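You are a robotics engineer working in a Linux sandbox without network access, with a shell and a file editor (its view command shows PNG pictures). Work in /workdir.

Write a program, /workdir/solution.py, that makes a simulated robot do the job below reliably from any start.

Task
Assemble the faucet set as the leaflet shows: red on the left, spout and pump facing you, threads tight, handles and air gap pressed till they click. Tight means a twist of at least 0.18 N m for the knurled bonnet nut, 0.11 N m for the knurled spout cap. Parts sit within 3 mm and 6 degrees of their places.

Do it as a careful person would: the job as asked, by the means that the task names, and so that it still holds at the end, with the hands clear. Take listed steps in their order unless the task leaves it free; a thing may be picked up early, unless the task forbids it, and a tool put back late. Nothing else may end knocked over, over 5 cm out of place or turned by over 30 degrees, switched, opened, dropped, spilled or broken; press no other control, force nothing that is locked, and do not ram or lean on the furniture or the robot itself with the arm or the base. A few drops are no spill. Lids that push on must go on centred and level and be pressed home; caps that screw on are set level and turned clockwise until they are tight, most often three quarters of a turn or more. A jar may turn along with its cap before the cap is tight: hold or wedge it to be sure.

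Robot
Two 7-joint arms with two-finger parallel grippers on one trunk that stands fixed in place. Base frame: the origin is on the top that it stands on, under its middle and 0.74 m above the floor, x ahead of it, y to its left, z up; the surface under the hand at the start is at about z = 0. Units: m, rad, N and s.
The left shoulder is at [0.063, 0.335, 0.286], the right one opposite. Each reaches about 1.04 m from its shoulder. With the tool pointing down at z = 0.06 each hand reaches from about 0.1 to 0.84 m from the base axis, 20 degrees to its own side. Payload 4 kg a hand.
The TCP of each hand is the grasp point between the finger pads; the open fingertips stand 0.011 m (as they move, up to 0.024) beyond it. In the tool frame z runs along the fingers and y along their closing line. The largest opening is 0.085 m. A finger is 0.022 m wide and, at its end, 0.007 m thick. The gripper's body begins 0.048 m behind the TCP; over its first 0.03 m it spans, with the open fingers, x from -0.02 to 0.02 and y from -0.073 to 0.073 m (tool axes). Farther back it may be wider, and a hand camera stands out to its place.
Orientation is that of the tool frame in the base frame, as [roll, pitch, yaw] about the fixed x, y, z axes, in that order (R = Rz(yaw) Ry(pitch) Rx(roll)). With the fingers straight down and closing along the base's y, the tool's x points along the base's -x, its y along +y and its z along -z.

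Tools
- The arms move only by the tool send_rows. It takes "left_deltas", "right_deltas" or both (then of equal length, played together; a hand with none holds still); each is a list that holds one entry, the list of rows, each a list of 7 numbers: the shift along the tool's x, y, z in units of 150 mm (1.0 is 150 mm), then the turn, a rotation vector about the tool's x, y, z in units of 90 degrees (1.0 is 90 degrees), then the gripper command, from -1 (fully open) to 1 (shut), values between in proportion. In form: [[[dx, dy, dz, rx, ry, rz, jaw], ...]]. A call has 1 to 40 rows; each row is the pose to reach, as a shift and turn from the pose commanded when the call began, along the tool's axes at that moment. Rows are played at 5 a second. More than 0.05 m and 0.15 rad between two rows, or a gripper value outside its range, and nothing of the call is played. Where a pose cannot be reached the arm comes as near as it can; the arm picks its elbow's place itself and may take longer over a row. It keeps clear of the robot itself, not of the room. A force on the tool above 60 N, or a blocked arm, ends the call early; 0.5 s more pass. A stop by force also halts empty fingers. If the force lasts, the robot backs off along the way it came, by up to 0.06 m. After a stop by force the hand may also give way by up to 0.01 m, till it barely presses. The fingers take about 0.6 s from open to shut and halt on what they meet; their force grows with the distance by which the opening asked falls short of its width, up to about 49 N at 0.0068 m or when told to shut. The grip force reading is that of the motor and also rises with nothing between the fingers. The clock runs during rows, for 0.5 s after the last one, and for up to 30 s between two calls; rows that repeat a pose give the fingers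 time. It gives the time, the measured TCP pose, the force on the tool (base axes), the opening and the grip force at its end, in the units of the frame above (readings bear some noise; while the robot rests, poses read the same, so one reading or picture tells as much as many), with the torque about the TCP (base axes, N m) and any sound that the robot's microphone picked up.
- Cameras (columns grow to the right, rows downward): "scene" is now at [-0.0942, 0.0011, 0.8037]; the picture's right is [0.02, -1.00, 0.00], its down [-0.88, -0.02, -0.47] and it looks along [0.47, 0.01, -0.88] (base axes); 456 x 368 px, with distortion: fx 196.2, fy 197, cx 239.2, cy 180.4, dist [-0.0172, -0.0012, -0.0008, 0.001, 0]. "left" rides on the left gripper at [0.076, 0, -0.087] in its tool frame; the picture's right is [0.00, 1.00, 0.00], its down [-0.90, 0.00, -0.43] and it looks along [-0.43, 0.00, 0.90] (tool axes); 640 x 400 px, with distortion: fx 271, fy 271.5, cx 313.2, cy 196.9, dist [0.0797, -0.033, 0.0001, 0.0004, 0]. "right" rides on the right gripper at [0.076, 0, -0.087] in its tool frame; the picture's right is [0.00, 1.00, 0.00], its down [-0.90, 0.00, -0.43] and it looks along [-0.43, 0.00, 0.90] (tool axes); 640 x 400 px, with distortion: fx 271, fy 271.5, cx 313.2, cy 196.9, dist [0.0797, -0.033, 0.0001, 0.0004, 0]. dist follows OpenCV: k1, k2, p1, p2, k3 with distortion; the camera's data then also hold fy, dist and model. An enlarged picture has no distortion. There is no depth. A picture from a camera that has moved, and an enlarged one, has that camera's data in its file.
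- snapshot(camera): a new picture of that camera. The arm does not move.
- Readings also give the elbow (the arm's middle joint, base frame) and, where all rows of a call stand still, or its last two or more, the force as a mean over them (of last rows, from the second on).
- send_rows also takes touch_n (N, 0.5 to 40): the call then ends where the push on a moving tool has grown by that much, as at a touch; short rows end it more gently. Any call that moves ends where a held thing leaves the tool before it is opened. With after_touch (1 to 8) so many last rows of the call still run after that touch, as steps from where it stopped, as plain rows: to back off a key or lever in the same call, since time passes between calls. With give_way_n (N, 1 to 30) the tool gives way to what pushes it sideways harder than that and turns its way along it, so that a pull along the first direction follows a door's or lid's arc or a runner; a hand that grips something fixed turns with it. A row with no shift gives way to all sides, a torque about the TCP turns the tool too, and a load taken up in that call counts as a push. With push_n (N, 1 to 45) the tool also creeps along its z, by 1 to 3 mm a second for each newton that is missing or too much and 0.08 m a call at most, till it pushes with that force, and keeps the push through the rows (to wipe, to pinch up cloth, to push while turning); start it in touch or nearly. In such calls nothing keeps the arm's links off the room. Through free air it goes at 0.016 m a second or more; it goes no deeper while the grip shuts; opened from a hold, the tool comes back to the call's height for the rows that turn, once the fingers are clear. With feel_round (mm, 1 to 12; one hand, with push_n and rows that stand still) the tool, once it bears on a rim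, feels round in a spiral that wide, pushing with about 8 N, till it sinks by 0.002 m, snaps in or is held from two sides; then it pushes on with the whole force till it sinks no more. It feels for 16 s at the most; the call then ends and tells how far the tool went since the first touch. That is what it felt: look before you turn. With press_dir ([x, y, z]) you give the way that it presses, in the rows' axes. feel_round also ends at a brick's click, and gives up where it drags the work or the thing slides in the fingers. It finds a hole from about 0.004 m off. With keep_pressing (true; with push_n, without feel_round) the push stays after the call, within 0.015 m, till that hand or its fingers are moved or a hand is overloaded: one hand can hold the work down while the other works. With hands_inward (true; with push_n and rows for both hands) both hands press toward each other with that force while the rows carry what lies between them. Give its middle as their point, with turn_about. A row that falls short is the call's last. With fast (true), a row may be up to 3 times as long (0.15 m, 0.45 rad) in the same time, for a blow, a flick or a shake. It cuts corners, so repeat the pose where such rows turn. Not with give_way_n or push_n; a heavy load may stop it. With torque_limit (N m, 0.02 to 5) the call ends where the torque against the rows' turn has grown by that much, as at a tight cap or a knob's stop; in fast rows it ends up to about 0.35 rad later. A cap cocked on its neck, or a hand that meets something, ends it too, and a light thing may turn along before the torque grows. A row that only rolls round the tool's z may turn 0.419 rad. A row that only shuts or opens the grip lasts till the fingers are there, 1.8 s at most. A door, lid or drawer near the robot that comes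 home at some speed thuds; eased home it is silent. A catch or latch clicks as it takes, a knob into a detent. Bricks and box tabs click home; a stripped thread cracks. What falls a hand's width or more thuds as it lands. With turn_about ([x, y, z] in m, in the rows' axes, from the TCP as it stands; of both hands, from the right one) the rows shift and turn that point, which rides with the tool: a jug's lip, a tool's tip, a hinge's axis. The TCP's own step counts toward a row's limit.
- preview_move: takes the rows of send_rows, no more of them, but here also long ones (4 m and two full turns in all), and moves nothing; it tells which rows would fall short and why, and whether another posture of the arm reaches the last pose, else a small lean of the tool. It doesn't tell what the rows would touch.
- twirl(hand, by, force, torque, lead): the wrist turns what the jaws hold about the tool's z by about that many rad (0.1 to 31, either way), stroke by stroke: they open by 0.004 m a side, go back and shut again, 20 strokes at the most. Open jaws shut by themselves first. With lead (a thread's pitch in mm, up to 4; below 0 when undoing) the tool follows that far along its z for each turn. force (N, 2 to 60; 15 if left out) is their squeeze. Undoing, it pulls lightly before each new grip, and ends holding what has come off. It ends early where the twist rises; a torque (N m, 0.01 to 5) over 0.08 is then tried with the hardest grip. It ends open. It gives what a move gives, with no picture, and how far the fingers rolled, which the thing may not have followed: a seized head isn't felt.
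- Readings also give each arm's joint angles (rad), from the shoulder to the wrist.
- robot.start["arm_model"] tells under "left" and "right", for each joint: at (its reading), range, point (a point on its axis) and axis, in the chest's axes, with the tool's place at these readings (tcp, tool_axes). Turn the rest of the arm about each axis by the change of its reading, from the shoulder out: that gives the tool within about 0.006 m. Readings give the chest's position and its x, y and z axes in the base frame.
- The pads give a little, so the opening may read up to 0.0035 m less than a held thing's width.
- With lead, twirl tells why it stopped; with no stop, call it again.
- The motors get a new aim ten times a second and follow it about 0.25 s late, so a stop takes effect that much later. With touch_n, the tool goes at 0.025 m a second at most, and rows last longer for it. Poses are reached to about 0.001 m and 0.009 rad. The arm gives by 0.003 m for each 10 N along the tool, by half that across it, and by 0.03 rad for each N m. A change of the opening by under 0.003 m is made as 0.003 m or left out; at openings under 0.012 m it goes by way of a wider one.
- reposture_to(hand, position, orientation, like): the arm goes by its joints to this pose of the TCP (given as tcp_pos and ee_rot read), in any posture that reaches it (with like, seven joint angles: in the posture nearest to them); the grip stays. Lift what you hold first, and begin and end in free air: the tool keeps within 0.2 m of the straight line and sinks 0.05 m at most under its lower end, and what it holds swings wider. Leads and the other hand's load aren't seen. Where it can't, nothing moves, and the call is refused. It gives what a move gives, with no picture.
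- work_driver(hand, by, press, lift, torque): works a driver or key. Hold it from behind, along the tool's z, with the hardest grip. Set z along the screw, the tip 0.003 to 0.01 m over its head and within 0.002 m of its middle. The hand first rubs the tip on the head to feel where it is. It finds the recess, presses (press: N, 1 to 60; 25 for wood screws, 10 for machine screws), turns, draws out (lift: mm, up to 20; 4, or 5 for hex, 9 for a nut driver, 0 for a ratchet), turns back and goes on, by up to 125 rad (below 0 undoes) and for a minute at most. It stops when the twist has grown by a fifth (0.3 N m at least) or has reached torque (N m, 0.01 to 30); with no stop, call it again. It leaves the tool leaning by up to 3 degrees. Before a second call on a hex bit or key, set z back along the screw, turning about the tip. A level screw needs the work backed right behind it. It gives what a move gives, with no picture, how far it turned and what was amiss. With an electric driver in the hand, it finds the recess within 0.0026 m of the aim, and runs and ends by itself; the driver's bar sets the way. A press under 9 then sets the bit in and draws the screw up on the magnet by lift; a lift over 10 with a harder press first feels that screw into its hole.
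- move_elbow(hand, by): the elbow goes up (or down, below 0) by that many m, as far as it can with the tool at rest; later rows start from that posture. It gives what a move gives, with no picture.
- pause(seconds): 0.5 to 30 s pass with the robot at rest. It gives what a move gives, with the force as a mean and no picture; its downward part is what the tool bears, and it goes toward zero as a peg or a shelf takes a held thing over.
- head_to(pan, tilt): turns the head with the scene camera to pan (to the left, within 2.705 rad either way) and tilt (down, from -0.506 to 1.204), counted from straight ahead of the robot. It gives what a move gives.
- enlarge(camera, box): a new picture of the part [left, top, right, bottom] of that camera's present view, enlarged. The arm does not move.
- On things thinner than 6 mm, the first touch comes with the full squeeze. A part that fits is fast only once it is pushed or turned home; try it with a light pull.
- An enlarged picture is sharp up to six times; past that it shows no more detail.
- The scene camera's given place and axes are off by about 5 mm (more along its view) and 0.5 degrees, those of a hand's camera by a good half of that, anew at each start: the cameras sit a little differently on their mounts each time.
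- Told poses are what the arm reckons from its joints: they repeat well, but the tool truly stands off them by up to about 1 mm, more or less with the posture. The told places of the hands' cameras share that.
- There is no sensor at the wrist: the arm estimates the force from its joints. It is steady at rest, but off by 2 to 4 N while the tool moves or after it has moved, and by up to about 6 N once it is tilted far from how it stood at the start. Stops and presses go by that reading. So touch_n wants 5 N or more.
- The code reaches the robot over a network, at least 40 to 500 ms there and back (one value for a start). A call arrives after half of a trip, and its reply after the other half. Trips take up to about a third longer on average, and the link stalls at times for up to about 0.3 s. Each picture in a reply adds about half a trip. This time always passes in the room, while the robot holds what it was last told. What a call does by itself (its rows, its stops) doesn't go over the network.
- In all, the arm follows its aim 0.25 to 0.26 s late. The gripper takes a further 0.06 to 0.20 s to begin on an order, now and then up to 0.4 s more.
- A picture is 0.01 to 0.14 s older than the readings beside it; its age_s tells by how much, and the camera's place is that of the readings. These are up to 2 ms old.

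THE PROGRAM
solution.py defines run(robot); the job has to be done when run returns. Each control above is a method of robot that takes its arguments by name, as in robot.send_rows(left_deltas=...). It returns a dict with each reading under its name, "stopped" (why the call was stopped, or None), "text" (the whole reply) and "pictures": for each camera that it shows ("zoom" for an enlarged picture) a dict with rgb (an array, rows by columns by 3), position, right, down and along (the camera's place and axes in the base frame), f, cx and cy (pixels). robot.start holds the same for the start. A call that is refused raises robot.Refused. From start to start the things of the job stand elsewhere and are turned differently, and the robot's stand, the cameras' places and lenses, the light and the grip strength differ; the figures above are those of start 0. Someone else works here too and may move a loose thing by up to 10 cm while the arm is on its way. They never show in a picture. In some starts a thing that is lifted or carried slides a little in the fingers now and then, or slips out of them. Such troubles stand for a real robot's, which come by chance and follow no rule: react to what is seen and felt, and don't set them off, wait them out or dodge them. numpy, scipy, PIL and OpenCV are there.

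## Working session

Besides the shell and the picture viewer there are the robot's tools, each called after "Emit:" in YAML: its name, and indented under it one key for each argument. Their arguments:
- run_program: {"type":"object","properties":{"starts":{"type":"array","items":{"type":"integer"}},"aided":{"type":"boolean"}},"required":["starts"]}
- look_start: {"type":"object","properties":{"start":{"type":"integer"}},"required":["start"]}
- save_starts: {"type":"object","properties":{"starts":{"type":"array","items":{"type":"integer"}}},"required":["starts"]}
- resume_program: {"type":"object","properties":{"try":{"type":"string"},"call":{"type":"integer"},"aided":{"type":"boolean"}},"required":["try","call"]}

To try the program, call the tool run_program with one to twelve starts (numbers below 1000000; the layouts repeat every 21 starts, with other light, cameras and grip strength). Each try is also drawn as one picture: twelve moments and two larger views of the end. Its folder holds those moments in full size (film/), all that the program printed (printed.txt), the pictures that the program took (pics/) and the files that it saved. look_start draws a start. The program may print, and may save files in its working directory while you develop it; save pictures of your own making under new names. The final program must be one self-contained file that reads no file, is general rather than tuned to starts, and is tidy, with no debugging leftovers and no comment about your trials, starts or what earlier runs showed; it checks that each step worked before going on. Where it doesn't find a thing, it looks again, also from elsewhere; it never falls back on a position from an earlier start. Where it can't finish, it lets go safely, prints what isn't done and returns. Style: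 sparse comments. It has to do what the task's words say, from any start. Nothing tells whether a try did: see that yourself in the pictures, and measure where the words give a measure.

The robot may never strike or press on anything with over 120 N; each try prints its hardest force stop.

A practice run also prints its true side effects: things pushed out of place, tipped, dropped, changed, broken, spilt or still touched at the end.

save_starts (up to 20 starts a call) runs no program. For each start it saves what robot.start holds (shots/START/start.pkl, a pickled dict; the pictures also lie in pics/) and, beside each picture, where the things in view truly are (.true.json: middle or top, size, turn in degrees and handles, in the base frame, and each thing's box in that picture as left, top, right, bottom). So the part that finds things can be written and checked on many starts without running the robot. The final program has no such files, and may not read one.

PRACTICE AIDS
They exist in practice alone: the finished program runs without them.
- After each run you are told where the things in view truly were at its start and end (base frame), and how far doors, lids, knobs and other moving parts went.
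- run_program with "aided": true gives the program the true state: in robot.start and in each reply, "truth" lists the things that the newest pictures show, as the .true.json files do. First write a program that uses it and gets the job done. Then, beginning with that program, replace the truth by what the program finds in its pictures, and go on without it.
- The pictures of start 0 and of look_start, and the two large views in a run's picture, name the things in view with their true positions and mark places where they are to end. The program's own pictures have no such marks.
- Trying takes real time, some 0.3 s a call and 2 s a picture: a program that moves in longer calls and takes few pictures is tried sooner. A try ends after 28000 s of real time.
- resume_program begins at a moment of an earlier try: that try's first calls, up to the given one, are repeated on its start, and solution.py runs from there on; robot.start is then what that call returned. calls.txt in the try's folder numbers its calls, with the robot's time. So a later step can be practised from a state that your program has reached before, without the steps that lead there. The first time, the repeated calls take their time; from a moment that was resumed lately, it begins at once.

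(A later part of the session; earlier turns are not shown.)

Emit:
run_program:
  starts: [0,1,2,3,4,5,7,9,11,13,15,20]
  aided: true

```text
start 0: the program ran to its end; ended at 2407 s after 1180 calls; force stops 0; side effects: none; picture: runs/043_start0/film.png
truly, at the start (base frame, m): hot cartridge middle [0.541, 0.514, 0.032], turned 137.0 degrees; cold cartridge middle [0.184, -0.298, 0.032], turned -27.0 degrees; deck plate middle [0.13, -0.099, 0.01], turned -82.0 degrees; swivel spout middle [0.436, -0.335, 0.056], turned -90.0 degrees; soap pump collar middle [0.145, 0.205, 0.018], turned -131.0 degrees; soap pump middle [0.494, 0.234, 0.009], turned -170.0 degrees; knurled bonnet nut middle [0.257, 0.38, 0.009], turned -17.0 degrees; hot faucet handle middle [0.461, 0.232, 0.034], turned 53.0 degrees; knurled bonnet nut middle [0.477, -0.119, 0.009], turned -177.0 degrees; cold faucet handle middle [0.602, -0.223, 0.034], turned -175.0 degrees; knurled spout cap middle [0.629, -0.384, 0.012], turned 103.0 degrees; air gap cap middle [0.209, 0.309, 0.009], turned -9.0 degrees; air gap cover middle [0.336, -0.498, 0.023], turned 6.0 degrees
truly, at the end (base frame, m): hot cartridge middle [0.541, 0.514, 0.032], turned 137.0 degrees; cold cartridge middle [0.184, -0.298, 0.032], turned -27.0 degrees; deck plate middle [0.13, -0.099, 0.01], turned -82.0 degrees; swivel spout middle [0.436, -0.335, 0.056], turned -90.0 degrees; soap pump collar middle [0.366, 0.228, 0.084], turned 49.0 degrees; soap pump middle [0.027, 0.03, 0.009], turned -179.0 degrees; knurled bonnet nut middle [0.257, 0.38, 0.009], turned -17.0 degrees; hot faucet handle middle [0.461, 0.232, 0.034], turned 53.0 degrees; knurled bonnet nut middle [0.477, -0.119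, 0.009], turned -177.0 degrees; cold faucet handle middle [0.602, -0.223, 0.034], turned -175.0 degrees; knurled spout cap middle [0.629, -0.384, 0.012], turned 103.0 degrees; air gap cap middle [0.209, 0.309, 0.009], turned -9.0 degrees; air gap cover middle [0.336, -0.498, 0.023], turned 6.0 degrees
pump: the fingers did not get it
pump: the fingers did not get it
pump: the fingers did not get it
pump: the arm did not get there
pump: the arm did not get there
pump: the arm did not get there
pump: the arm did not get there
pump: the arm did not get there
Z75 Z75 ZU60 Z60 Z45 Z60 Z75 ZU75 N60!

start 1: the program ran to its end; ended at 2401 s after 1008 calls; force stops 0; side effects: fc pump is still touched; picture: runs/043_start1/film.png
truly, at the start (base frame, m): hot cartridge middle [0.414, 0.336, 0.032], turned -65.0 degrees; cold cartridge middle [0.268, -0.172, 0.032], turned -87.0 degrees; deck plate middle [0.157, 0.154, 0.01], turned -103.0 degrees; swivel spout middle [0.436, -0.385, 0.056], turned -90.0 degrees; soap pump collar middle [0.584, 0.285, 0.018], turned -73.0 degrees; soap pump middle [0.47, 0.385, 0.058], turned -90.0 degrees; knurled bonnet nut middle [0.239, 0.414, 0.009], turned 8.0 degrees; hot faucet handle middle [0.504, 0.2, 0.034], turned 112.0 degrees; knurled bonnet nut middle [0.196, -0.319, 0.009], turned 86.0 degrees; cold faucet handle middle [0.468, -0.067, 0.034], turned 132.0 degrees; knurled spout cap middle [0.326, -0.494, 0.012], turned 78.0 degrees; air gap cap middle [0.57, 0.409, 0.009], turned 177.0 degrees; air gap cover middle [0.405, -0.305, 0.023], turned -61.0 degrees
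truly, at the end (base frame, m): hot cartridge middle [0.414, 0.336, 0.032], turned -65.0 degrees; cold cartridge middle [0.268, -0.172, 0.032], turned -87.0 degrees; deck plate middle [0.157, 0.154, 0.01], turned -103.0 degrees; swivel spout middle [0.436, -0.385, 0.056], turned -90.0 degrees; soap pump collar middle [0.366, 0.178, 0.084], turned -27.0 degrees; soap pump middle [0.375, -0.138, 0.253], turned 100.0 degrees; knurled bonnet nut middle [0.239, 0.414, 0.009], turned 8.0 degrees; hot faucet handle middle [0.504, 0.2, 0.034], turned 112.0 degrees; knurled bonnet nut middle [0.196, -0.319, 0.009], turned 86.0 degrees; cold faucet handle middle [0.468, -0.067, 0.034], turned 132.0 degrees; knurled spout cap middle [0.326, -0.494, 0.012], turned 78.0 degrees; air gap cap middle [0.569, 0.404, 0.009], turned 177.0 degrees; air gap cover middle [0.405, -0.305, 0.023], turned -61.0 degrees; leaflet middle [0.682, -0.03, 0.133], turned -95.0 degrees
collar: the fingers did not get it
pump: it cannot be taken in a way that fits
pump: it cannot be taken in a way that fits
pump: it cannot be taken in a way that fits
pump: it cannot be taken in a way that fits
pump: it cannot be taken in a way that fits
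pump: it cannot be taken in a way that fits

start 2: the program ran to its end; ended at 2400 s after 1029 calls; force stops 0; side effects: none; picture: runs/043_start2/film.png
truly, at the start (base frame, m): hot cartridge middle [0.261, 0.059, 0.032], turned 86.0 degrees; cold cartridge middle [0.491, -0.577, 0.032], turned -38.0 degrees; deck plate middle [0.224, -0.105, 0.01], turned -81.0 degrees; swivel spout middle [0.436, -0.485, 0.056], turned -90.0 degrees; soap pump collar middle [0.212, 0.268, 0.018], turned -80.0 degrees; soap pump middle [0.475, 0.292, 0.009], turned 126.0 degrees; knurled bonnet nut middle [0.372, 0.47, 0.009], turned -79.0 degrees; hot faucet handle middle [0.473, 0.174, 0.034], turned 159.0 degrees; knurled bonnet nut middle [0.112, -0.216, 0.009], turned -10.0 degrees; cold faucet handle middle [0.492, -0.354, 0.034], turned -1.0 degrees; knurled spout cap middle [0.389, -0.6, 0.012], turned -74.0 degrees; air gap cap middle [0.422, 0.356, 0.009], turned 38.0 degrees; air gap cover middle [0.191, -0.335, 0.023], turned 20.0 degrees
truly, at the end (base frame, m): hot cartridge middle [0.261, 0.059, 0.032], turned 86.0 degrees; cold cartridge middle [0.491, -0.577, 0.032], turned -38.0 degrees; deck plate middle [0.224, -0.105, 0.01], turned -81.0 degrees; swivel spout middle [0.436, -0.485, 0.056], turned -90.0 degrees; soap pump collar middle [0.364, 0.078, 0.084], turned 130.0 degrees; soap pump middle [0.622, 0.351, 0.009], turned -1.0 degrees; knurled bonnet nut middle [0.372, 0.47, 0.009], turned -79.0 degrees; hot faucet handle middle [0.482, 0.171, 0.034], turned 171.0 degrees; knurled bonnet nut middle [0.112, -0.216, 0.009], turned -10.0 degrees; cold faucet handle middle [0.492, -0.354, 0.034], turned -1.0 degrees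; knurled spout cap middle [0.389, -0.6, 0.012], turned -74.0 degrees; air gap cap middle [0.421, 0.36, 0.009], turned 38.0 degrees; air gap cover middle [0.191, -0.335, 0.023], turned 20.0 degrees; angle stop middle [0.705, 0.45, 0.014], turned -65.0 degrees; pocket screw box middle [0.5, 0.46, 0.038], turned 5.0 degrees
pump: it slipped out of the fingers
pump: it slipped out of the fingers
pump: it slipped out of the fingers
pump: it cannot be taken in a way that fits
pump: it cannot be taken in a way that fits
pump: it cannot be taken in a way that fits
pump: it slipped out of the fingers
pump: it slipped out of the fingers
N90 ZU90

start 3: the program ran to its end; ended at 683 s after 275 calls; force stops 0; side effects: fc pump on the floor; picture: runs/043_start3/film.png
truly, at the start (base frame, m): hot cartridge middle [0.222, 0.248, 0.032], turned -68.0 degrees; cold cartridge middle [0.221, -0.231, 0.032], turned 65.0 degrees; deck plate middle [0.224, 0.071, 0.01], turned -86.0 degrees; swivel spout middle [0.436, -0.335, 0.056], turned -90.0 degrees; soap pump middle [0.47, 0.435, 0.058], turned -90.0 degrees; knurled bonnet nut middle [0.273, 0.6, 0.009], turned -144.0 degrees; hot faucet handle middle [0.421, 0.339, 0.034], turned 54.0 degrees; knurled bonnet nut middle [0.464, 0.058, 0.009], turned -3.0 degrees; cold faucet handle middle [0.443, -0.197, 0.034], turned -109.0 degrees; knurled spout cap middle [0.069, -0.161, 0.012], turned -148.0 degrees; air gap cap middle [0.402, 0.574, 0.009], turned 11.0 degrees; air gap cover middle [0.165, -0.156, 0.023], turned 55.0 degrees; leaflet middle [0.685, 0.052, 0.133], turned -90.0 degrees
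truly, at the end (base frame, m): hot cartridge middle [0.222, 0.248, 0.032], turned -68.0 degrees; cold cartridge middle [0.221, -0.231, 0.032], turned 65.0 degrees; deck plate middle [0.224, 0.071, 0.01], turned -86.0 degrees; swivel spout middle [0.436, -0.335, 0.056], turned -90.0 degrees; soap pump collar middle [0.366, 0.228, 0.084], turned 161.0 degrees; soap pump middle [1.435, 0.701, -0.731], turned -52.0 degrees; knurled bonnet nut middle [0.273, 0.6, 0.009], turned -144.0 degrees; hot faucet handle middle [0.421, 0.339, 0.034], turned 54.0 degrees; knurled bonnet nut middle [0.464, 0.058, 0.009], turned -3.0 degrees; cold faucet handle middle [0.443, -0.197, 0.034], turned -109.0 degrees; knurled spout cap middle [0.069, -0.161, 0.012], turned -148.0 degrees; air gap cap middle [0.402, 0.574, 0.009], turned 11.0 degrees; air gap cover middle [0.165, -0.156, 0.023], turned 55.0 degrees; pocket screw box middle [0.5, 0.61, 0.038], turned 5.0 degrees; leaflet middle [0.685, 0.052, 0.133], turned -90.0 degrees
pump: no camera gets there
pump: no camera gets there
pump: no camera gets there
pump: no camera gets there
pump: no camera gets there
pump: no camera gets there
pump: no camera gets there
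pump: no camera gets there
pump: no camera gets there
lution.py", line 2389, in run
    w.persist('pump', once)
    ~~~~~~~~~^^^^^^^^^^^^^^
  File "solution.py", line 2320, in persist
    return _persist(w, name, guarded, *a)
  File "solution.py", line 2168, in persist
    raise Trouble(f'gave up on the {name}')
<run_path>.Trouble: gave up on the pump

N45

start 4: the program ran to its end; ended at 2401 s after 948 calls; force stops 0; side effects: fc pump is still touched; picture: runs/043_start4/film.png
truly, at the start (base frame, m): hot cartridge middle [0.418, 0.287, 0.032], turned 19.0 degrees; cold cartridge middle [0.156, -0.345, 0.032], turned 144.0 degrees; deck plate middle [0.226, -0.014, 0.01], turned -77.0 degrees; swivel spout middle [0.436, -0.385, 0.056], turned -90.0 degrees; soap pump collar middle [0.176, 0.248, 0.018], turned 154.0 degrees; soap pump middle [0.47, 0.385, 0.058], turned -90.0 degrees; knurled bonnet nut middle [0.174, 0.165, 0.009], turned 0.0 degrees; hot faucet handle middle [0.504, 0.148, 0.034], turned -13.0 degrees; knurled bonnet nut middle [0.082, -0.133, 0.009], turned 42.0 degrees; cold faucet handle middle [0.485, -0.278, 0.034], turned -19.0 degrees; knurled spout cap middle [0.468, -0.467, 0.012], turned -160.0 degrees; air gap cap middle [0.232, 0.323, 0.009], turned -75.0 degrees; air gap cover middle [0.205, -0.522, 0.023], turned -53.0 degrees; leaflet middle [0.659, -0.066, 0.133], turned -91.0 degrees
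truly, at the end (base frame, m): hot cartridge middle [0.418, 0.287, 0.032], turned 19.0 degrees; cold cartridge middle [0.156, -0.345, 0.032], turned 144.0 degrees; deck plate middle [0.226, -0.014, 0.01], turned -77.0 degrees; swivel spout middle [0.436, -0.385, 0.056], turned -90.0 degrees; soap pump collar middle [0.364, 0.178, 0.084], turned -175.0 degrees; soap pump middle [0.211, 0.554, 0.427], turned -69.0 degrees; knurled bonnet nut middle [0.174, 0.165, 0.009], turned 0.0 degrees; hot faucet handle middle [0.504, 0.148, 0.034], turned -13.0 degrees; knurled bonnet nut middle [0.082, -0.133, 0.009], turned 42.0 degrees; cold faucet handle middle [0.485, -0.278, 0.034], turned -19.0 degrees; knurled spout cap middle [0.468, -0.467, 0.012], turned -160.0 degrees; air gap cap middle [0.232, 0.323, 0.009], turned -75.0 degrees; air gap cover middle [0.205, -0.522, 0.023], turned -53.0 degrees; cabinet screw box middle [0.52, -0.56, 0.038], turned -6.0 degrees; silicone tube middle [0.72, -0.58, 0.145], turned -90.0 degrees
pump: it does not sit right
pump: there is no way to take it
N60 Z45 Z90 Z90!

start 5: the program ran to its end; ended at 2362 s after 1188 calls; force stops 0; side effects: none; picture: runs/043_start5/film.png
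truly, at the start (base frame, m): hot cartridge middle [0.237, 0.459, 0.032], turned -44.0 degrees; deck plate middle [0.206, -0.125, 0.01], turned -68.0 degrees; swivel spout middle [0.436, -0.485, 0.056], turned -90.0 degrees; soap pump collar middle [0.242, 0.393, 0.018], turned 33.0 degrees; soap pump middle [0.502, 0.11, 0.009], turned -91.0 degrees; knurled bonnet nut middle [0.147, 0.25, 0.009], turned 42.0 degrees; hot faucet handle middle [0.407, 0.179, 0.034], turned -102.0 degrees; knurled bonnet nut middle [0.494, -0.08, 0.009], turned -52.0 degrees; cold faucet handle middle [0.49, -0.312, 0.034], turned 7.0 degrees; knurled spout cap middle [0.47, -0.578, 0.012], turned 96.0 degrees; air gap cap middle [0.247, 0.097, 0.009], turned 167.0 degrees; air gap cover middle [0.264, -0.296, 0.023], turned -173.0 degrees; leaflet middle [0.647, -0.11, 0.133], turned -91.0 degrees
truly, at the end (base frame, m): hot cartridge middle [0.237, 0.459, 0.032], turned -44.0 degrees; cold cartridge middle [0.182, -0.407, 0.032], turned -2.0 degrees; deck plate middle [0.206, -0.125, 0.01], turned -68.0 degrees; swivel spout middle [0.436, -0.485, 0.056], turned -90.0 degrees; soap pump collar middle [0.364, 0.079, 0.084], turned 101.0 degrees; soap pump middle [0.611, 0.231, 0.009], turned 135.0 degrees; knurled bonnet nut middle [0.147, 0.25, 0.009], turned 42.0 degrees; hot faucet handle middle [0.407, 0.179, 0.034], turned -102.0 degrees; knurled bonnet nut middle [0.494, -0.08, 0.009], turned -52.0 degrees; cold faucet handle middle [0.49, -0.312, 0.034], turned 7.0 degrees; knurled spout cap middle [0.47, -0.578, 0.012], turned 96.0 degrees; air gap cap middle [0.247, 0.097, 0.009], turned 167.0 degrees; air gap cover middle [0.264, -0.296, 0.023], turned -173.0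 degrees; angle stop middle [0.705, 0.45, 0.014], turned -65.0 degrees; pocket screw box middle [0.5, 0.46, 0.038], turned 5.0 degrees; leaflet middle [0.647, -0.11, 0.133], turned -91.0 degrees
pump: it cannot be taken in a way that fits
pump: it cannot be taken in a way that fits
pump: it cannot be taken in a way that fits
pump: it cannot be taken in a way that fits
pump: it cannot be taken in a way that fits
pump: it cannot be taken in a way that fits
pump: it cannot be taken in a way that fits
pump: it cannot be taken in a way that fits
pump: it cannot be taken in a way that fits
lution.py", line 2389, in run
    w.persist('pump', once)
    ~~~~~~~~~^^^^^^^^^^^^^^
  File "solution.py", line 2320, in persist
    return _persist(w, name, guarded, *a)
  File "solution.py", line 2168, in persist
    raise Trouble(f'gave up on the {name}')
<run_path>.Trouble: gave up on the pump

start 7: the program ran to its end; ended at 298 s after 135 calls; force stops 0; side effects: none; picture: runs/043_start7/film.png
truly, at the start (base frame, m): hot cartridge middle [0.184, 0.05, 0.032], turned -1.0 degrees; cold cartridge middle [0.476, -0.285, 0.032], turned 126.0 degrees; deck plate middle [0.182, -0.111, 0.01], turned -93.0 degrees; swivel spout middle [0.386, -0.435, 0.056], turned -90.0 degrees; soap pump collar middle [0.075, 0.214, 0.018], turned -45.0 degrees; soap pump middle [0.462, 0.389, 0.009], turned 158.0 degrees; knurled bonnet nut middle [0.22, 0.441, 0.009], turned 45.0 degrees; hot faucet handle middle [0.375, 0.25, 0.034], turned -123.0 degrees; knurled bonnet nut middle [0.372, -0.499, 0.009], turned 48.0 degrees; cold faucet handle middle [0.461, -0.207, 0.034], turned 37.0 degrees; knurled spout cap middle [0.422, -0.367, 0.012], turned -134.0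 degrees; air gap cap middle [0.087, 0.042, 0.009], turned -144.0 degrees; air gap cover middle [0.566, -0.445, 0.023], turned -123.0 degrees; leaflet middle [0.628, -0.018, 0.133], turned -88.0 degrees; cabinet screw box middle [0.47, -0.61, 0.038], turned -6.0 degrees; silicone tube middle [0.67, -0.63, 0.145], turned -90.0 degrees
truly, at the end (base frame, m): hot cartridge middle [0.184, 0.05, 0.032], turned -1.0 degrees; cold cartridge middle [0.476, -0.285, 0.032], turned 126.0 degrees; deck plate middle [0.182, -0.111, 0.01], turned -93.0 degrees; swivel spout middle [0.386, -0.435, 0.056], turned -90.0 degrees; soap pump collar middle [0.314, 0.127, 0.084], turned 90.0 degrees; soap pump middle [0.604, 0.391, 0.055], turned -70.0 degrees; knurled bonnet nut middle [0.22, 0.441, 0.009], turned 45.0 degrees; hot faucet handle middle [0.375, 0.25, 0.034], turned -123.0 degrees; knurled bonnet nut middle [0.372, -0.499, 0.009], turned 48.0 degrees; cold faucet handle middle [0.461, -0.207, 0.034], turned 37.0 degrees; knurled spout cap middle [0.422, -0.367, 0.012], turned -134.0 degrees; air gap cap middle [0.087, 0.042, 0.009], turned -144.0 degrees; air gap cover middle [0.566, -0.445, 0.023], turned -123.0 degrees; angle stop middle [0.655, 0.5, 0.014], turned -65.0 degrees; pocket screw box middle [0.45, 0.51, 0.038], turned 5.0 degrees; leaflet middle [0.628, -0.018, 0.133], turned -88.0 degrees

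start 9: the program ran to its end; ended at 669 s after 350 calls; force stops 0; side effects: none; picture: runs/043_start9/film.png
truly, at the start (base frame, m): hot cartridge middle [0.494, 0.261, 0.032], turned -22.0 degrees; cold cartridge middle [0.472, -0.18, 0.032], turned -178.0 degrees; deck plate middle [0.139, 0.085, 0.01], turned -65.0 degrees; swivel spout middle [0.436, -0.335, 0.056], turned -90.0 degrees; soap pump collar middle [0.401, 0.403, 0.02], turned -20.0 degrees; soap pump middle [0.512, 0.489, 0.009], turned 153.0 degrees; knurled bonnet nut middle [0.172, 0.483, 0.009], turned -102.0 degrees; hot faucet handle middle [0.405, 0.317, 0.034], turned -91.0 degrees; knurled bonnet nut middle [0.238, -0.16, 0.009], turned 162.0 degrees; cold faucet handle middle [0.495, -0.25, 0.034], turned -92.0 degrees; knurled spout cap middle [0.487, -0.112, 0.012], turned -118.0 degrees; air gap cap middle [0.164, 0.395, 0.009], turned 0.0 degrees; air gap cover middle [0.23, -0.293, 0.023], turned 142.0 degrees; leaflet middle [0.672, 0.024, 0.133], turned -98.0 degrees
truly, at the end (base frame, m): hot cartridge middle [0.494, 0.261, 0.032], turned -22.0 degrees; cold cartridge middle [0.472, -0.18, 0.032], turned -178.0 degrees; deck plate middle [0.139, 0.085, 0.01], turned -65.0 degrees; swivel spout middle [0.436, -0.335, 0.056], turned -90.0 degrees; soap pump collar middle [0.364, 0.228, 0.084], turned 126.0 degrees; soap pump middle [0.765, 0.434, 0.055], turned -165.0 degrees; knurled bonnet nut middle [0.172, 0.483, 0.009], turned -102.0 degrees; hot faucet handle middle [0.405, 0.317, 0.034], turned -91.0 degrees; knurled bonnet nut middle [0.238, -0.16, 0.009], turned 162.0 degrees; cold faucet handle middle [0.495, -0.25, 0.034],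 turned -92.0 degrees; knurled spout cap middle [0.487, -0.112, 0.012], turned -118.0 degrees; air gap cap middle [0.164, 0.395, 0.009], turned 0.0 degrees; air gap cover middle [0.23, -0.293, 0.023], turned 142.0 degrees; pocket screw box middle [0.5, 0.61, 0.038], turned 5.0 degrees; angle stop middle [0.705, 0.6, 0.014], turned -65.0 degrees
pump: it slipped out of the fingers
Z90 ZU45

start 11: the program ran to its end; ended at 1166 s after 648 calls; force stops 0; side effects: none; picture: runs/043_start11/film.png
truly, at the start (base frame, m): hot cartridge middle [0.351, 0.457, 0.032], turned 14.0 degrees; cold cartridge middle [0.489, -0.12, 0.032], turned -169.0 degrees; deck plate middle [0.198, -0.033, 0.01], turned -84.0 degrees; swivel spout middle [0.436, -0.385, 0.056], turned -90.0 degrees; soap pump collar middle [0.218, 0.271, 0.018], turned -103.0 degrees; soap pump middle [0.51, 0.357, 0.009], turned 13.0 degrees; knurled bonnet nut middle [0.634, 0.283, 0.009], turned -31.0 degrees; hot faucet handle middle [0.502, 0.114, 0.034], turned 67.0 degrees; knurled bonnet nut middle [0.172, -0.497, 0.009], turned -112.0 degrees; cold faucet handle middle [0.41, -0.306, 0.034], turned -2.0 degrees; knurled spout cap middle [0.614, -0.346, 0.012], turned 68.0 degrees; air gap cap middle [0.148, 0.169, 0.009], turned 36.0 degrees; air gap cover middle [0.326, -0.492, 0.023], turned -62.0 degrees
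truly, at the end (base frame, m): hot cartridge middle [0.351, 0.457, 0.032], turned 14.0 degrees; cold cartridge middle [0.489, -0.12, 0.032], turned -169.0 degrees; deck plate middle [0.198, -0.033, 0.01], turned -84.0 degrees; swivel spout middle [0.436, -0.385, 0.056], turned -90.0 degrees; soap pump collar middle [0.364, 0.177, 0.084], turned 108.0 degrees; soap pump middle [0.632, 0.573, 0.055], turned 32.0 degrees; knurled bonnet nut middle [0.635, 0.283, 0.009], turned -31.0 degrees; hot faucet handle middle [0.502, 0.114, 0.034], turned 67.0 degrees; knurled bonnet nut middle [0.172, -0.497, 0.009], turned -112.0 degrees; cold faucet handle middle [0.41, -0.306, 0.034], turned -2.0 degrees; knurled spout cap middle [0.614, -0.346, 0.012], turned 68.0 degrees; air gap cap middle [0.148, 0.169, 0.009], turned 36.0 degrees; air gap cover middle [0.326, -0.492, 0.023], turned -62.0 degrees; angle stop middle [0.705, 0.55, 0.014], turned -65.0 degrees; pocket screw box middle [0.503, 0.564, 0.038], turned 4.0 degrees
out: it slipped out of the fingers
Z90 ZU90 Z75 Z45 N90 Z75 Z90

start 13: the program ran to its end; ended at 2408 s after 1022 calls; force stops 0; side effects: none; picture: runs/043_start13/film.png
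truly, at the start (base frame, m): hot cartridge middle [0.434, 0.319, 0.032], turned -176.0 degrees; cold cartridge middle [0.505, -0.034, 0.032], turned 70.0 degrees; deck plate middle [0.217, 0.087, 0.01], turned -100.0 degrees; swivel spout middle [0.436, -0.385, 0.056], turned -90.0 degrees; soap pump collar middle [0.187, 0.341, 0.018], turned -111.0 degrees; soap pump middle [0.486, 0.417, 0.009], turned -154.0 degrees; knurled bonnet nut middle [0.334, 0.554, 0.009], turned -149.0 degrees; hot faucet handle middle [0.492, 0.224, 0.034], turned -96.0 degrees; knurled bonnet nut middle [0.647, -0.402, 0.009], turned -26.0 degrees; cold faucet handle middle [0.482, -0.178, 0.034], turned -87.0 degrees; knurled spout cap middle [0.414, -0.519, 0.012], turned 179.0 degrees; air gap cap middle [0.476, 0.09, 0.009], turned -85.0 degrees; air gap cover middle [0.157, -0.251, 0.023], turned -2.0 degrees; leaflet middle [0.674, 0.008, 0.133], turned -82.0 degrees
truly, at the end (base frame, m): hot cartridge middle [0.434, 0.319, 0.032], turned -176.0 degrees; cold cartridge middle [0.505, -0.034, 0.032], turned 70.0 degrees; deck plate middle [0.217, 0.087, 0.01], turned -100.0 degrees; swivel spout middle [0.436, -0.385, 0.056], turned -90.0 degrees; soap pump collar middle [0.364, 0.178, 0.084], turned 57.0 degrees; soap pump middle [0.515, 0.403, 0.009], turned 141.0 degrees; knurled bonnet nut middle [0.334, 0.554, 0.009], turned -149.0 degrees; hot faucet handle middle [0.493, 0.224, 0.034], turned -97.0 degrees; knurled bonnet nut middle [0.647, -0.402, 0.009], turned -26.0 degrees; cold faucet handle middle [0.482, -0.178, 0.034], turned -87.0 degrees; knurled spout cap middle [0.414, -0.519, 0.012], turned 179.0 degrees; air gap cap middle [0.476, 0.09, 0.009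], turned -85.0 degrees; air gap cover middle [0.157, -0.251, 0.023], turned -2.0 degrees; cabinet screw box middle [0.52, -0.56, 0.038], turned -6.0 degrees
pump: it cannot be put there as it sits in the fingers
Z90 Z60 N90 Z45 ZU45 Z45 N45 N90 ZU90

start 15: the program ran to its end; ended at 2401 s after 1111 calls; force stops 0; side effects: none; picture: runs/043_start15/film.png
truly, at the start (base frame, m): hot cartridge middle [0.468, -0.199, 0.032], turned -37.0 degrees; cold cartridge middle [0.173, -0.307, 0.032], turned -95.0 degrees; deck plate middle [0.13, -0.168, 0.01], turned 37.0 degrees; swivel spout middle [0.436, -0.585, 0.056], turned -90.0 degrees; soap pump collar middle [0.338, 0.322, 0.018], turned -134.0 degrees; soap pump middle [0.483, 0.241, 0.009], turned 91.0 degrees; knurled bonnet nut middle [0.452, 0.143, 0.009], turned -120.0 degrees; hot faucet handle middle [0.439, 0.061, 0.034], turned -99.0 degrees; knurled bonnet nut middle [0.355, -0.686, 0.009], turned 50.0 degrees; cold faucet handle middle [0.478, -0.461, 0.034], turned -94.0 degrees; knurled spout cap middle [0.626, -0.477, 0.012], turned 4.0 degrees; air gap cap middle [0.195, 0.041, 0.009], turned 109.0 degrees; air gap cover middle [0.38, -0.49, 0.023], turned -30.0 degrees; leaflet middle [0.652, -0.142, 0.133], turned -93.0 degrees
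truly, at the end (base frame, m): hot cartridge middle [0.468, -0.199, 0.032], turned -37.0 degrees; cold cartridge middle [0.173, -0.307, 0.032], turned -95.0 degrees; deck plate middle [0.13, -0.168, 0.01], turned 37.0 degrees; swivel spout middle [0.436, -0.585, 0.056], turned -90.0 degrees; soap pump collar middle [0.365, -0.022, 0.084], turned 146.0 degrees; soap pump middle [0.614, 0.159, 0.009], turned 0.0 degrees; knurled bonnet nut middle [0.452, 0.143, 0.009], turned -120.0 degrees; hot faucet handle middle [0.416, 0.056, 0.034], turned -115.0 degrees; knurled bonnet nut middle [0.355, -0.686, 0.009], turned 50.0 degrees; cold faucet handle middle [0.478, -0.461, 0.034], turned -94.0 degrees; knurled spout cap middle [0.626, -0.477, 0.012], turned 4.0 degrees; air gap cap middle [0.195, 0.041, 0.009], turned 109.0 degrees; air gap cover middle [0.38, -0.49, 0.023], turned -30.0 degrees; silicone tube middle [0.72, -0.78, 0.145], turned -90.0 degrees; cabinet screw box middle [0.52, -0.76, 0.038], turned -6.0 degrees
pump: it slipped out of the fingers
out: the arm met something on its way
pump: it slipped out of the fingers
Z45!

start 20: the program ran to its end; ended at 2006 s after 929 calls; force stops 0; side effects: none; picture: runs/043_start20/film.png
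truly, at the start (base frame, m): hot cartridge middle [0.502, 0.518, 0.032], turned 159.0 degrees; cold cartridge middle [0.244, -0.309, 0.032], turned 177.0 degrees; deck plate middle [0.2, -0.055, 0.01], turned 92.0 degrees; swivel spout middle [0.436, -0.335, 0.056], turned -90.0 degrees; soap pump collar middle [0.195, 0.539, 0.018], turned 157.0 degrees; soap pump middle [0.48, 0.445, 0.009], turned -113.0 degrees; knurled bonnet nut middle [0.65, 0.393, 0.009], turned -57.0 degrees; hot faucet handle middle [0.471, 0.285, 0.034], turned 129.0 degrees; knurled bonnet nut middle [0.355, -0.467, 0.009], turned 180.0 degrees; cold faucet handle middle [0.619, -0.199, 0.034], turned -103.0 degrees; knurled spout cap middle [0.22, -0.247, 0.012], turned 137.0 degrees; air gap cap middle [0.279, 0.42, 0.009], turned 92.0 degrees; air gap cover middle [0.476, -0.235, 0.023], turned -129.0 degrees
truly, at the end (base frame, m): hot cartridge middle [0.502, 0.518, 0.032], turned 159.0 degrees; cold cartridge middle [0.244, -0.309, 0.032], turned 177.0 degrees; deck plate middle [0.2, -0.055, 0.01], turned 92.0 degrees; swivel spout middle [0.436, -0.335, 0.056], turned -90.0 degrees; soap pump collar middle [0.364, 0.228, 0.084], turned 161.0 degrees; soap pump middle [0.534, -0.446, 0.049], turned 43.0 degrees; knurled bonnet nut middle [0.65, 0.393, 0.009], turned -57.0 degrees; hot faucet handle middle [0.471, 0.285, 0.034], turned 129.0 degrees; knurled bonnet nut middle [0.355, -0.467, 0.009], turned 180.0 degrees; cold faucet handle middle [0.619, -0.199, 0.034], turned -103.0 degrees; knurled spout cap middle [0.22, -0.247, 0.012], turned 137.0 degrees; air gap cap middle [0.279, 0.42, 0.009], turned 92.0 degrees; air gap cover middle [0.476, -0.235, 0.023], turned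 -129.0 degrees; silicone tube middle [0.72, -0.53, 0.145], turned -90.0 degrees; cabinet screw box middle [0.52, -0.51, 0.038], turned -6.0 degrees
pump: it does not sit right
pump: the fingers did not get it
Z60 Z60 Z90 Z75 Z75 Z60! Z60 ZU75 N90
```

```bash
cd /workdir; grep -H "^EXP" runs/043_start*/log.txt | sed -E 's/runs\/043_start//; s/\/log.txt:EXP//; s/pump //g; s/collar //g; s/\[0.027, 0.136\]/H/g; s/\[0.066, 0.102\]/H/g; s/\.0,/,/g; s/, 0, H//g' | cut -c1-190
```

```text
0 Z tilt 75 calm | Fz 5.1 room 16 | (180) (79) > (179) (79) > (179) (79)
0 Z tilt 75 calm | Fz 4.8 room 17 | (-180) (79) > (180) (79) > (180) (79)
0 ZU tilt 60 calm | Fz 6.8 room 21 | (-90) (78) > (-84) (80) > (-84) (80)
0 Z tilt 60 calm | Fz 2.3 room 4 | (-120) (79) > (-120) (79) > (-120) (79)
0 Z tilt 45 calm | Fz 10.1 room 19 | (-90) (79) > (-90) (79) > (-90) (79)
0 Z tilt 60 calm | Fz 4.7 room 1 | (-120) (79) > (-120) (79) > (-120) (79)
0 Z tilt 75 calm | Fz 1.7 room 16 | (180) (79) > (178) (79) > (178) (79)
0 ZU tilt 75 calm | Fz 5.3 room 19 | (179) (79) > (176) (79) > (176) (79)
0 N tilt 60 JUMP | Fz 3.5 room -1 | (120, 0, [0.028, 0.138]) (79) > (94, 3, [0.027, 0.141]) (48) > (94, 3, [0.027, 0.141]) (48)
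11 Z tilt 89 calm | Fz -1.6 room 9 | (-90, 1, [0.027, 0.137]) (108) > (-89) (108) > (-89) (108)
11 ZU tilt 93 calm | Fz -1.1 room 5 | (-155, 1, H) (107) > (-153) (108) > (-153) (108)
11 Z tilt 75 calm | Fz 3.6 room 17 | (-180) (108) > (180) (108) > (180) (108)
11 Z tilt 45 calm | Fz 1.3 room 22 | (-91, 1, H) (108) > (-90) (108) > (-90) (108)
11 N tilt 91 calm | Fz 1.0 room 9 | (-95, 1, [0.027, 0.137]) (107) > (-95) (107) > (-95) (107)
11 Z tilt 76 calm | Fz 0.6 room 19 | (-90) (107) > (-90) (107) > (-90) (107)
11 Z tilt 92 calm | Fz -1.4 room 9 | (-93, 1, [0.027, 0.137]) (108) > (-95) (108) > (-95) (108)
13 Z tilt 90 calm | Fz 7.1 room 8 | (-92) (62) > (-94) (61) > (-94) (61)
13 Z tilt 61 calm | Fz 4.7 room 18 | (-90) (62) > (-90) (62) > (-90) (62)
13 N tilt 90 calm | Fz 1.2 room 6 | (-179, 0, [0.029, 0.138]) (60) > (-180) (60) > (-180) (60)
13 Z tilt 45 calm | Fz 10.1 room 22 | (-90) (60) > (-90) (60) > (-90) (60)
13 ZU tilt 45 calm | Fz 8.4 room 20 | (-89) (60) > (-89) (60) > (-89) (60)
13 Z tilt 45 calm | Fz 3.7 room 17 | (-89, 0, [0.028, 0.137]) (60) > (-90) (60) > (-90) (60)
13 N tilt 45 calm | Fz 1.2 room 19 | (-89, 0, [0.029, 0.138]) (60) > (-90) (60) > (-90) (60)
13 N tilt 90 calm | Fz 6.9 room 7 | (-91, 0, [0.028, 0.137]) (60) > (-90) (59) > (-90) (59)
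13 ZU tilt 92 calm | Fz 3.5 room 10 | (-94, 0, [0.028, 0.137]) (58) > (-98, 1, [0.027, 0.137]) (57) > (-98) (57)
15 Z tilt 45 JUMP | Fz 8.3 room 28 | (-89, 1, [0.032, 0.143]) (145) > (-89, 4, [0.029, 0.144]) (145) > (-87, 4, [0.028, 0.143]) (145)
2 N tilt 92 calm | Fz 2.2 room 9 | (-94, 1, [0.027, 0.137]) (132) > (-90) (132) > (-90) (132)
2 ZU tilt 90 calm | Fz 4.5 room 11 | (-94) (132) > (-96) (130) > (-96) (130)
20 Z tilt 59 calm | Fz 3.9 room 18 | (-90, 1, H) (113) > (-86) (114) > (-86) (114)
20 Z tilt 60 calm | Fz 4.3 room 18 | (-90, 1, [0.026, 0.136]) (114) > (-90) (114) > (-90) (114)
20 Z tilt 90 calm | Fz 3.0 room -4 | (-60) (115) > (-62) (114) > (-62) (114)
20 Z tilt 76 calm | Fz 5.4 room 17 | (-90) (115) > (-90) (115) > (-90) (115)
20 Z tilt 75 calm | Fz 7.4 room 17 | (-180) (116) > (-178) (115) > (-178) (115)
20 Z tilt 60 JUMP | Fz 2.8 room -1 | (-120, 0, [0.028, 0.137]) (115) > (-179, 36, [0.035, 0.173]) (117, 22, [0.069, 0.122]) > (-179, 36, [0.035, 0.173]) (117, 22, [0.069, 0.122])
20 Z tilt 60 calm | Fz 0.2 room -5 | (-59) (162) > (-59) (162) > (-59) (162)
20 ZU tilt 75 calm | Fz 7.3 room 19 | (180) (162) > (180) (162) > (180) (162)
20 N tilt 92 calm | Fz 7.7 room 1 | (-177, 0, [0.028, 0.137]) (162) > (-173) (161) > (-173) (161)
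3 N tilt 45 calm | Fz 1.4 room 20 | (-90, 0, [0.029, 0.138]) (160) > (-89) (160) > (-89) (160)
4 N tilt 60 calm | Fz 3.5 room 19 | (-90, 1, [0.029, 0.139]) (4) > (-89) (4) > (-89) (4)
4 Z tilt 45 calm | Fz 4.3 room 11 | (-90, 0, [0.027, 0.137]) (4) > (-90) (4) > (-90) (4)
4 Z tilt 90 calm | Fz 0.3 room 11 | (-90) (4) > (-90) (4) > (-90) (4)
4 Z tilt 90 JUMP | Fz 3.3 room 8 | (-91) (3) > (-146, 21, [0.024, 0.153]) (-22, 22, [0.072, 0.122]) > (-147, 21, [0.023, 0.153]) (-23, 25, [0.071, 0.123])
9 Z tilt 90 calm | Fz 2.3 room -4 | (-60, 1, H) (126) > (-66) (126) > (-66) (126)
9 ZU tilt 43 calm | Fz 6.5 room 18 | (-124) (126) > (-124) (126) > (-124) (126)
```

```bash
cd /workdir; wc -l src/*.py; cat build.sh; cat tmp/e1.py
```

```text
   103 src/10_geom.py
   238 src/20_shapes.py
   175 src/25_parts.py
   355 src/30_vision.py
   196 src/40_arm.py
   362 src/50_bench.py
   347 src/60_worker.py
   422 src/70_fitter.py
  2198 total
#!/bin/bash
cd /workdir; cat src/*.py "$@" > solution.py; python3 -m py_compile solution.py
import re
def sub(f,a,b,n=1):
    s=open('src/'+f).read(); assert s.count(a)>=1,(f,a); assert n!=1 or s.count(a)==1,(f,a,s.count(a)); open('src/'+f,'w').write(s.replace(a,b))

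def between(f,a,b,new):
    s=open('src/'+f).read(); i=s.index(a); j=s.index(b,i); open('src/'+f,'w').write(s[:i]+new+s[j:])
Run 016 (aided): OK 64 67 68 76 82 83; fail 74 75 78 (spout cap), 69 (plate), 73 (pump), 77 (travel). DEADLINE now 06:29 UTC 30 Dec
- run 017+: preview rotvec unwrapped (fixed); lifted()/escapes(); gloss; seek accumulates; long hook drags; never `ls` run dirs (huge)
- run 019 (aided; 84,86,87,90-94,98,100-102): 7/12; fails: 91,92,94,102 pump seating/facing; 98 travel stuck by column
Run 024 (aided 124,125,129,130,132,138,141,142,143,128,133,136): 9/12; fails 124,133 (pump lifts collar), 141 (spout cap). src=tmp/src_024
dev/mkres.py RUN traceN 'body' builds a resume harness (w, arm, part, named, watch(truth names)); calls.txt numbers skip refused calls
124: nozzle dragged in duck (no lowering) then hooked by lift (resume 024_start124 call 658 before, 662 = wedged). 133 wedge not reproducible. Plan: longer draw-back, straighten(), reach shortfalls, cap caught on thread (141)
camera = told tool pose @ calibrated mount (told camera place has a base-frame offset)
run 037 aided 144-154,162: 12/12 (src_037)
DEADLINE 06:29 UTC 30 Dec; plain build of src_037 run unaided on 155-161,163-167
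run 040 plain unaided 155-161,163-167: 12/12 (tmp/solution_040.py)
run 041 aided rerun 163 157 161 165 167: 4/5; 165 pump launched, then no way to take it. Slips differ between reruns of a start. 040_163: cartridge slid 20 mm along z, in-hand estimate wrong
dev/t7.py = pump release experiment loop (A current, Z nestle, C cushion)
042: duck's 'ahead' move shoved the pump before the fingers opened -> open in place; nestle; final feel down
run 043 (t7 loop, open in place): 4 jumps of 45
```

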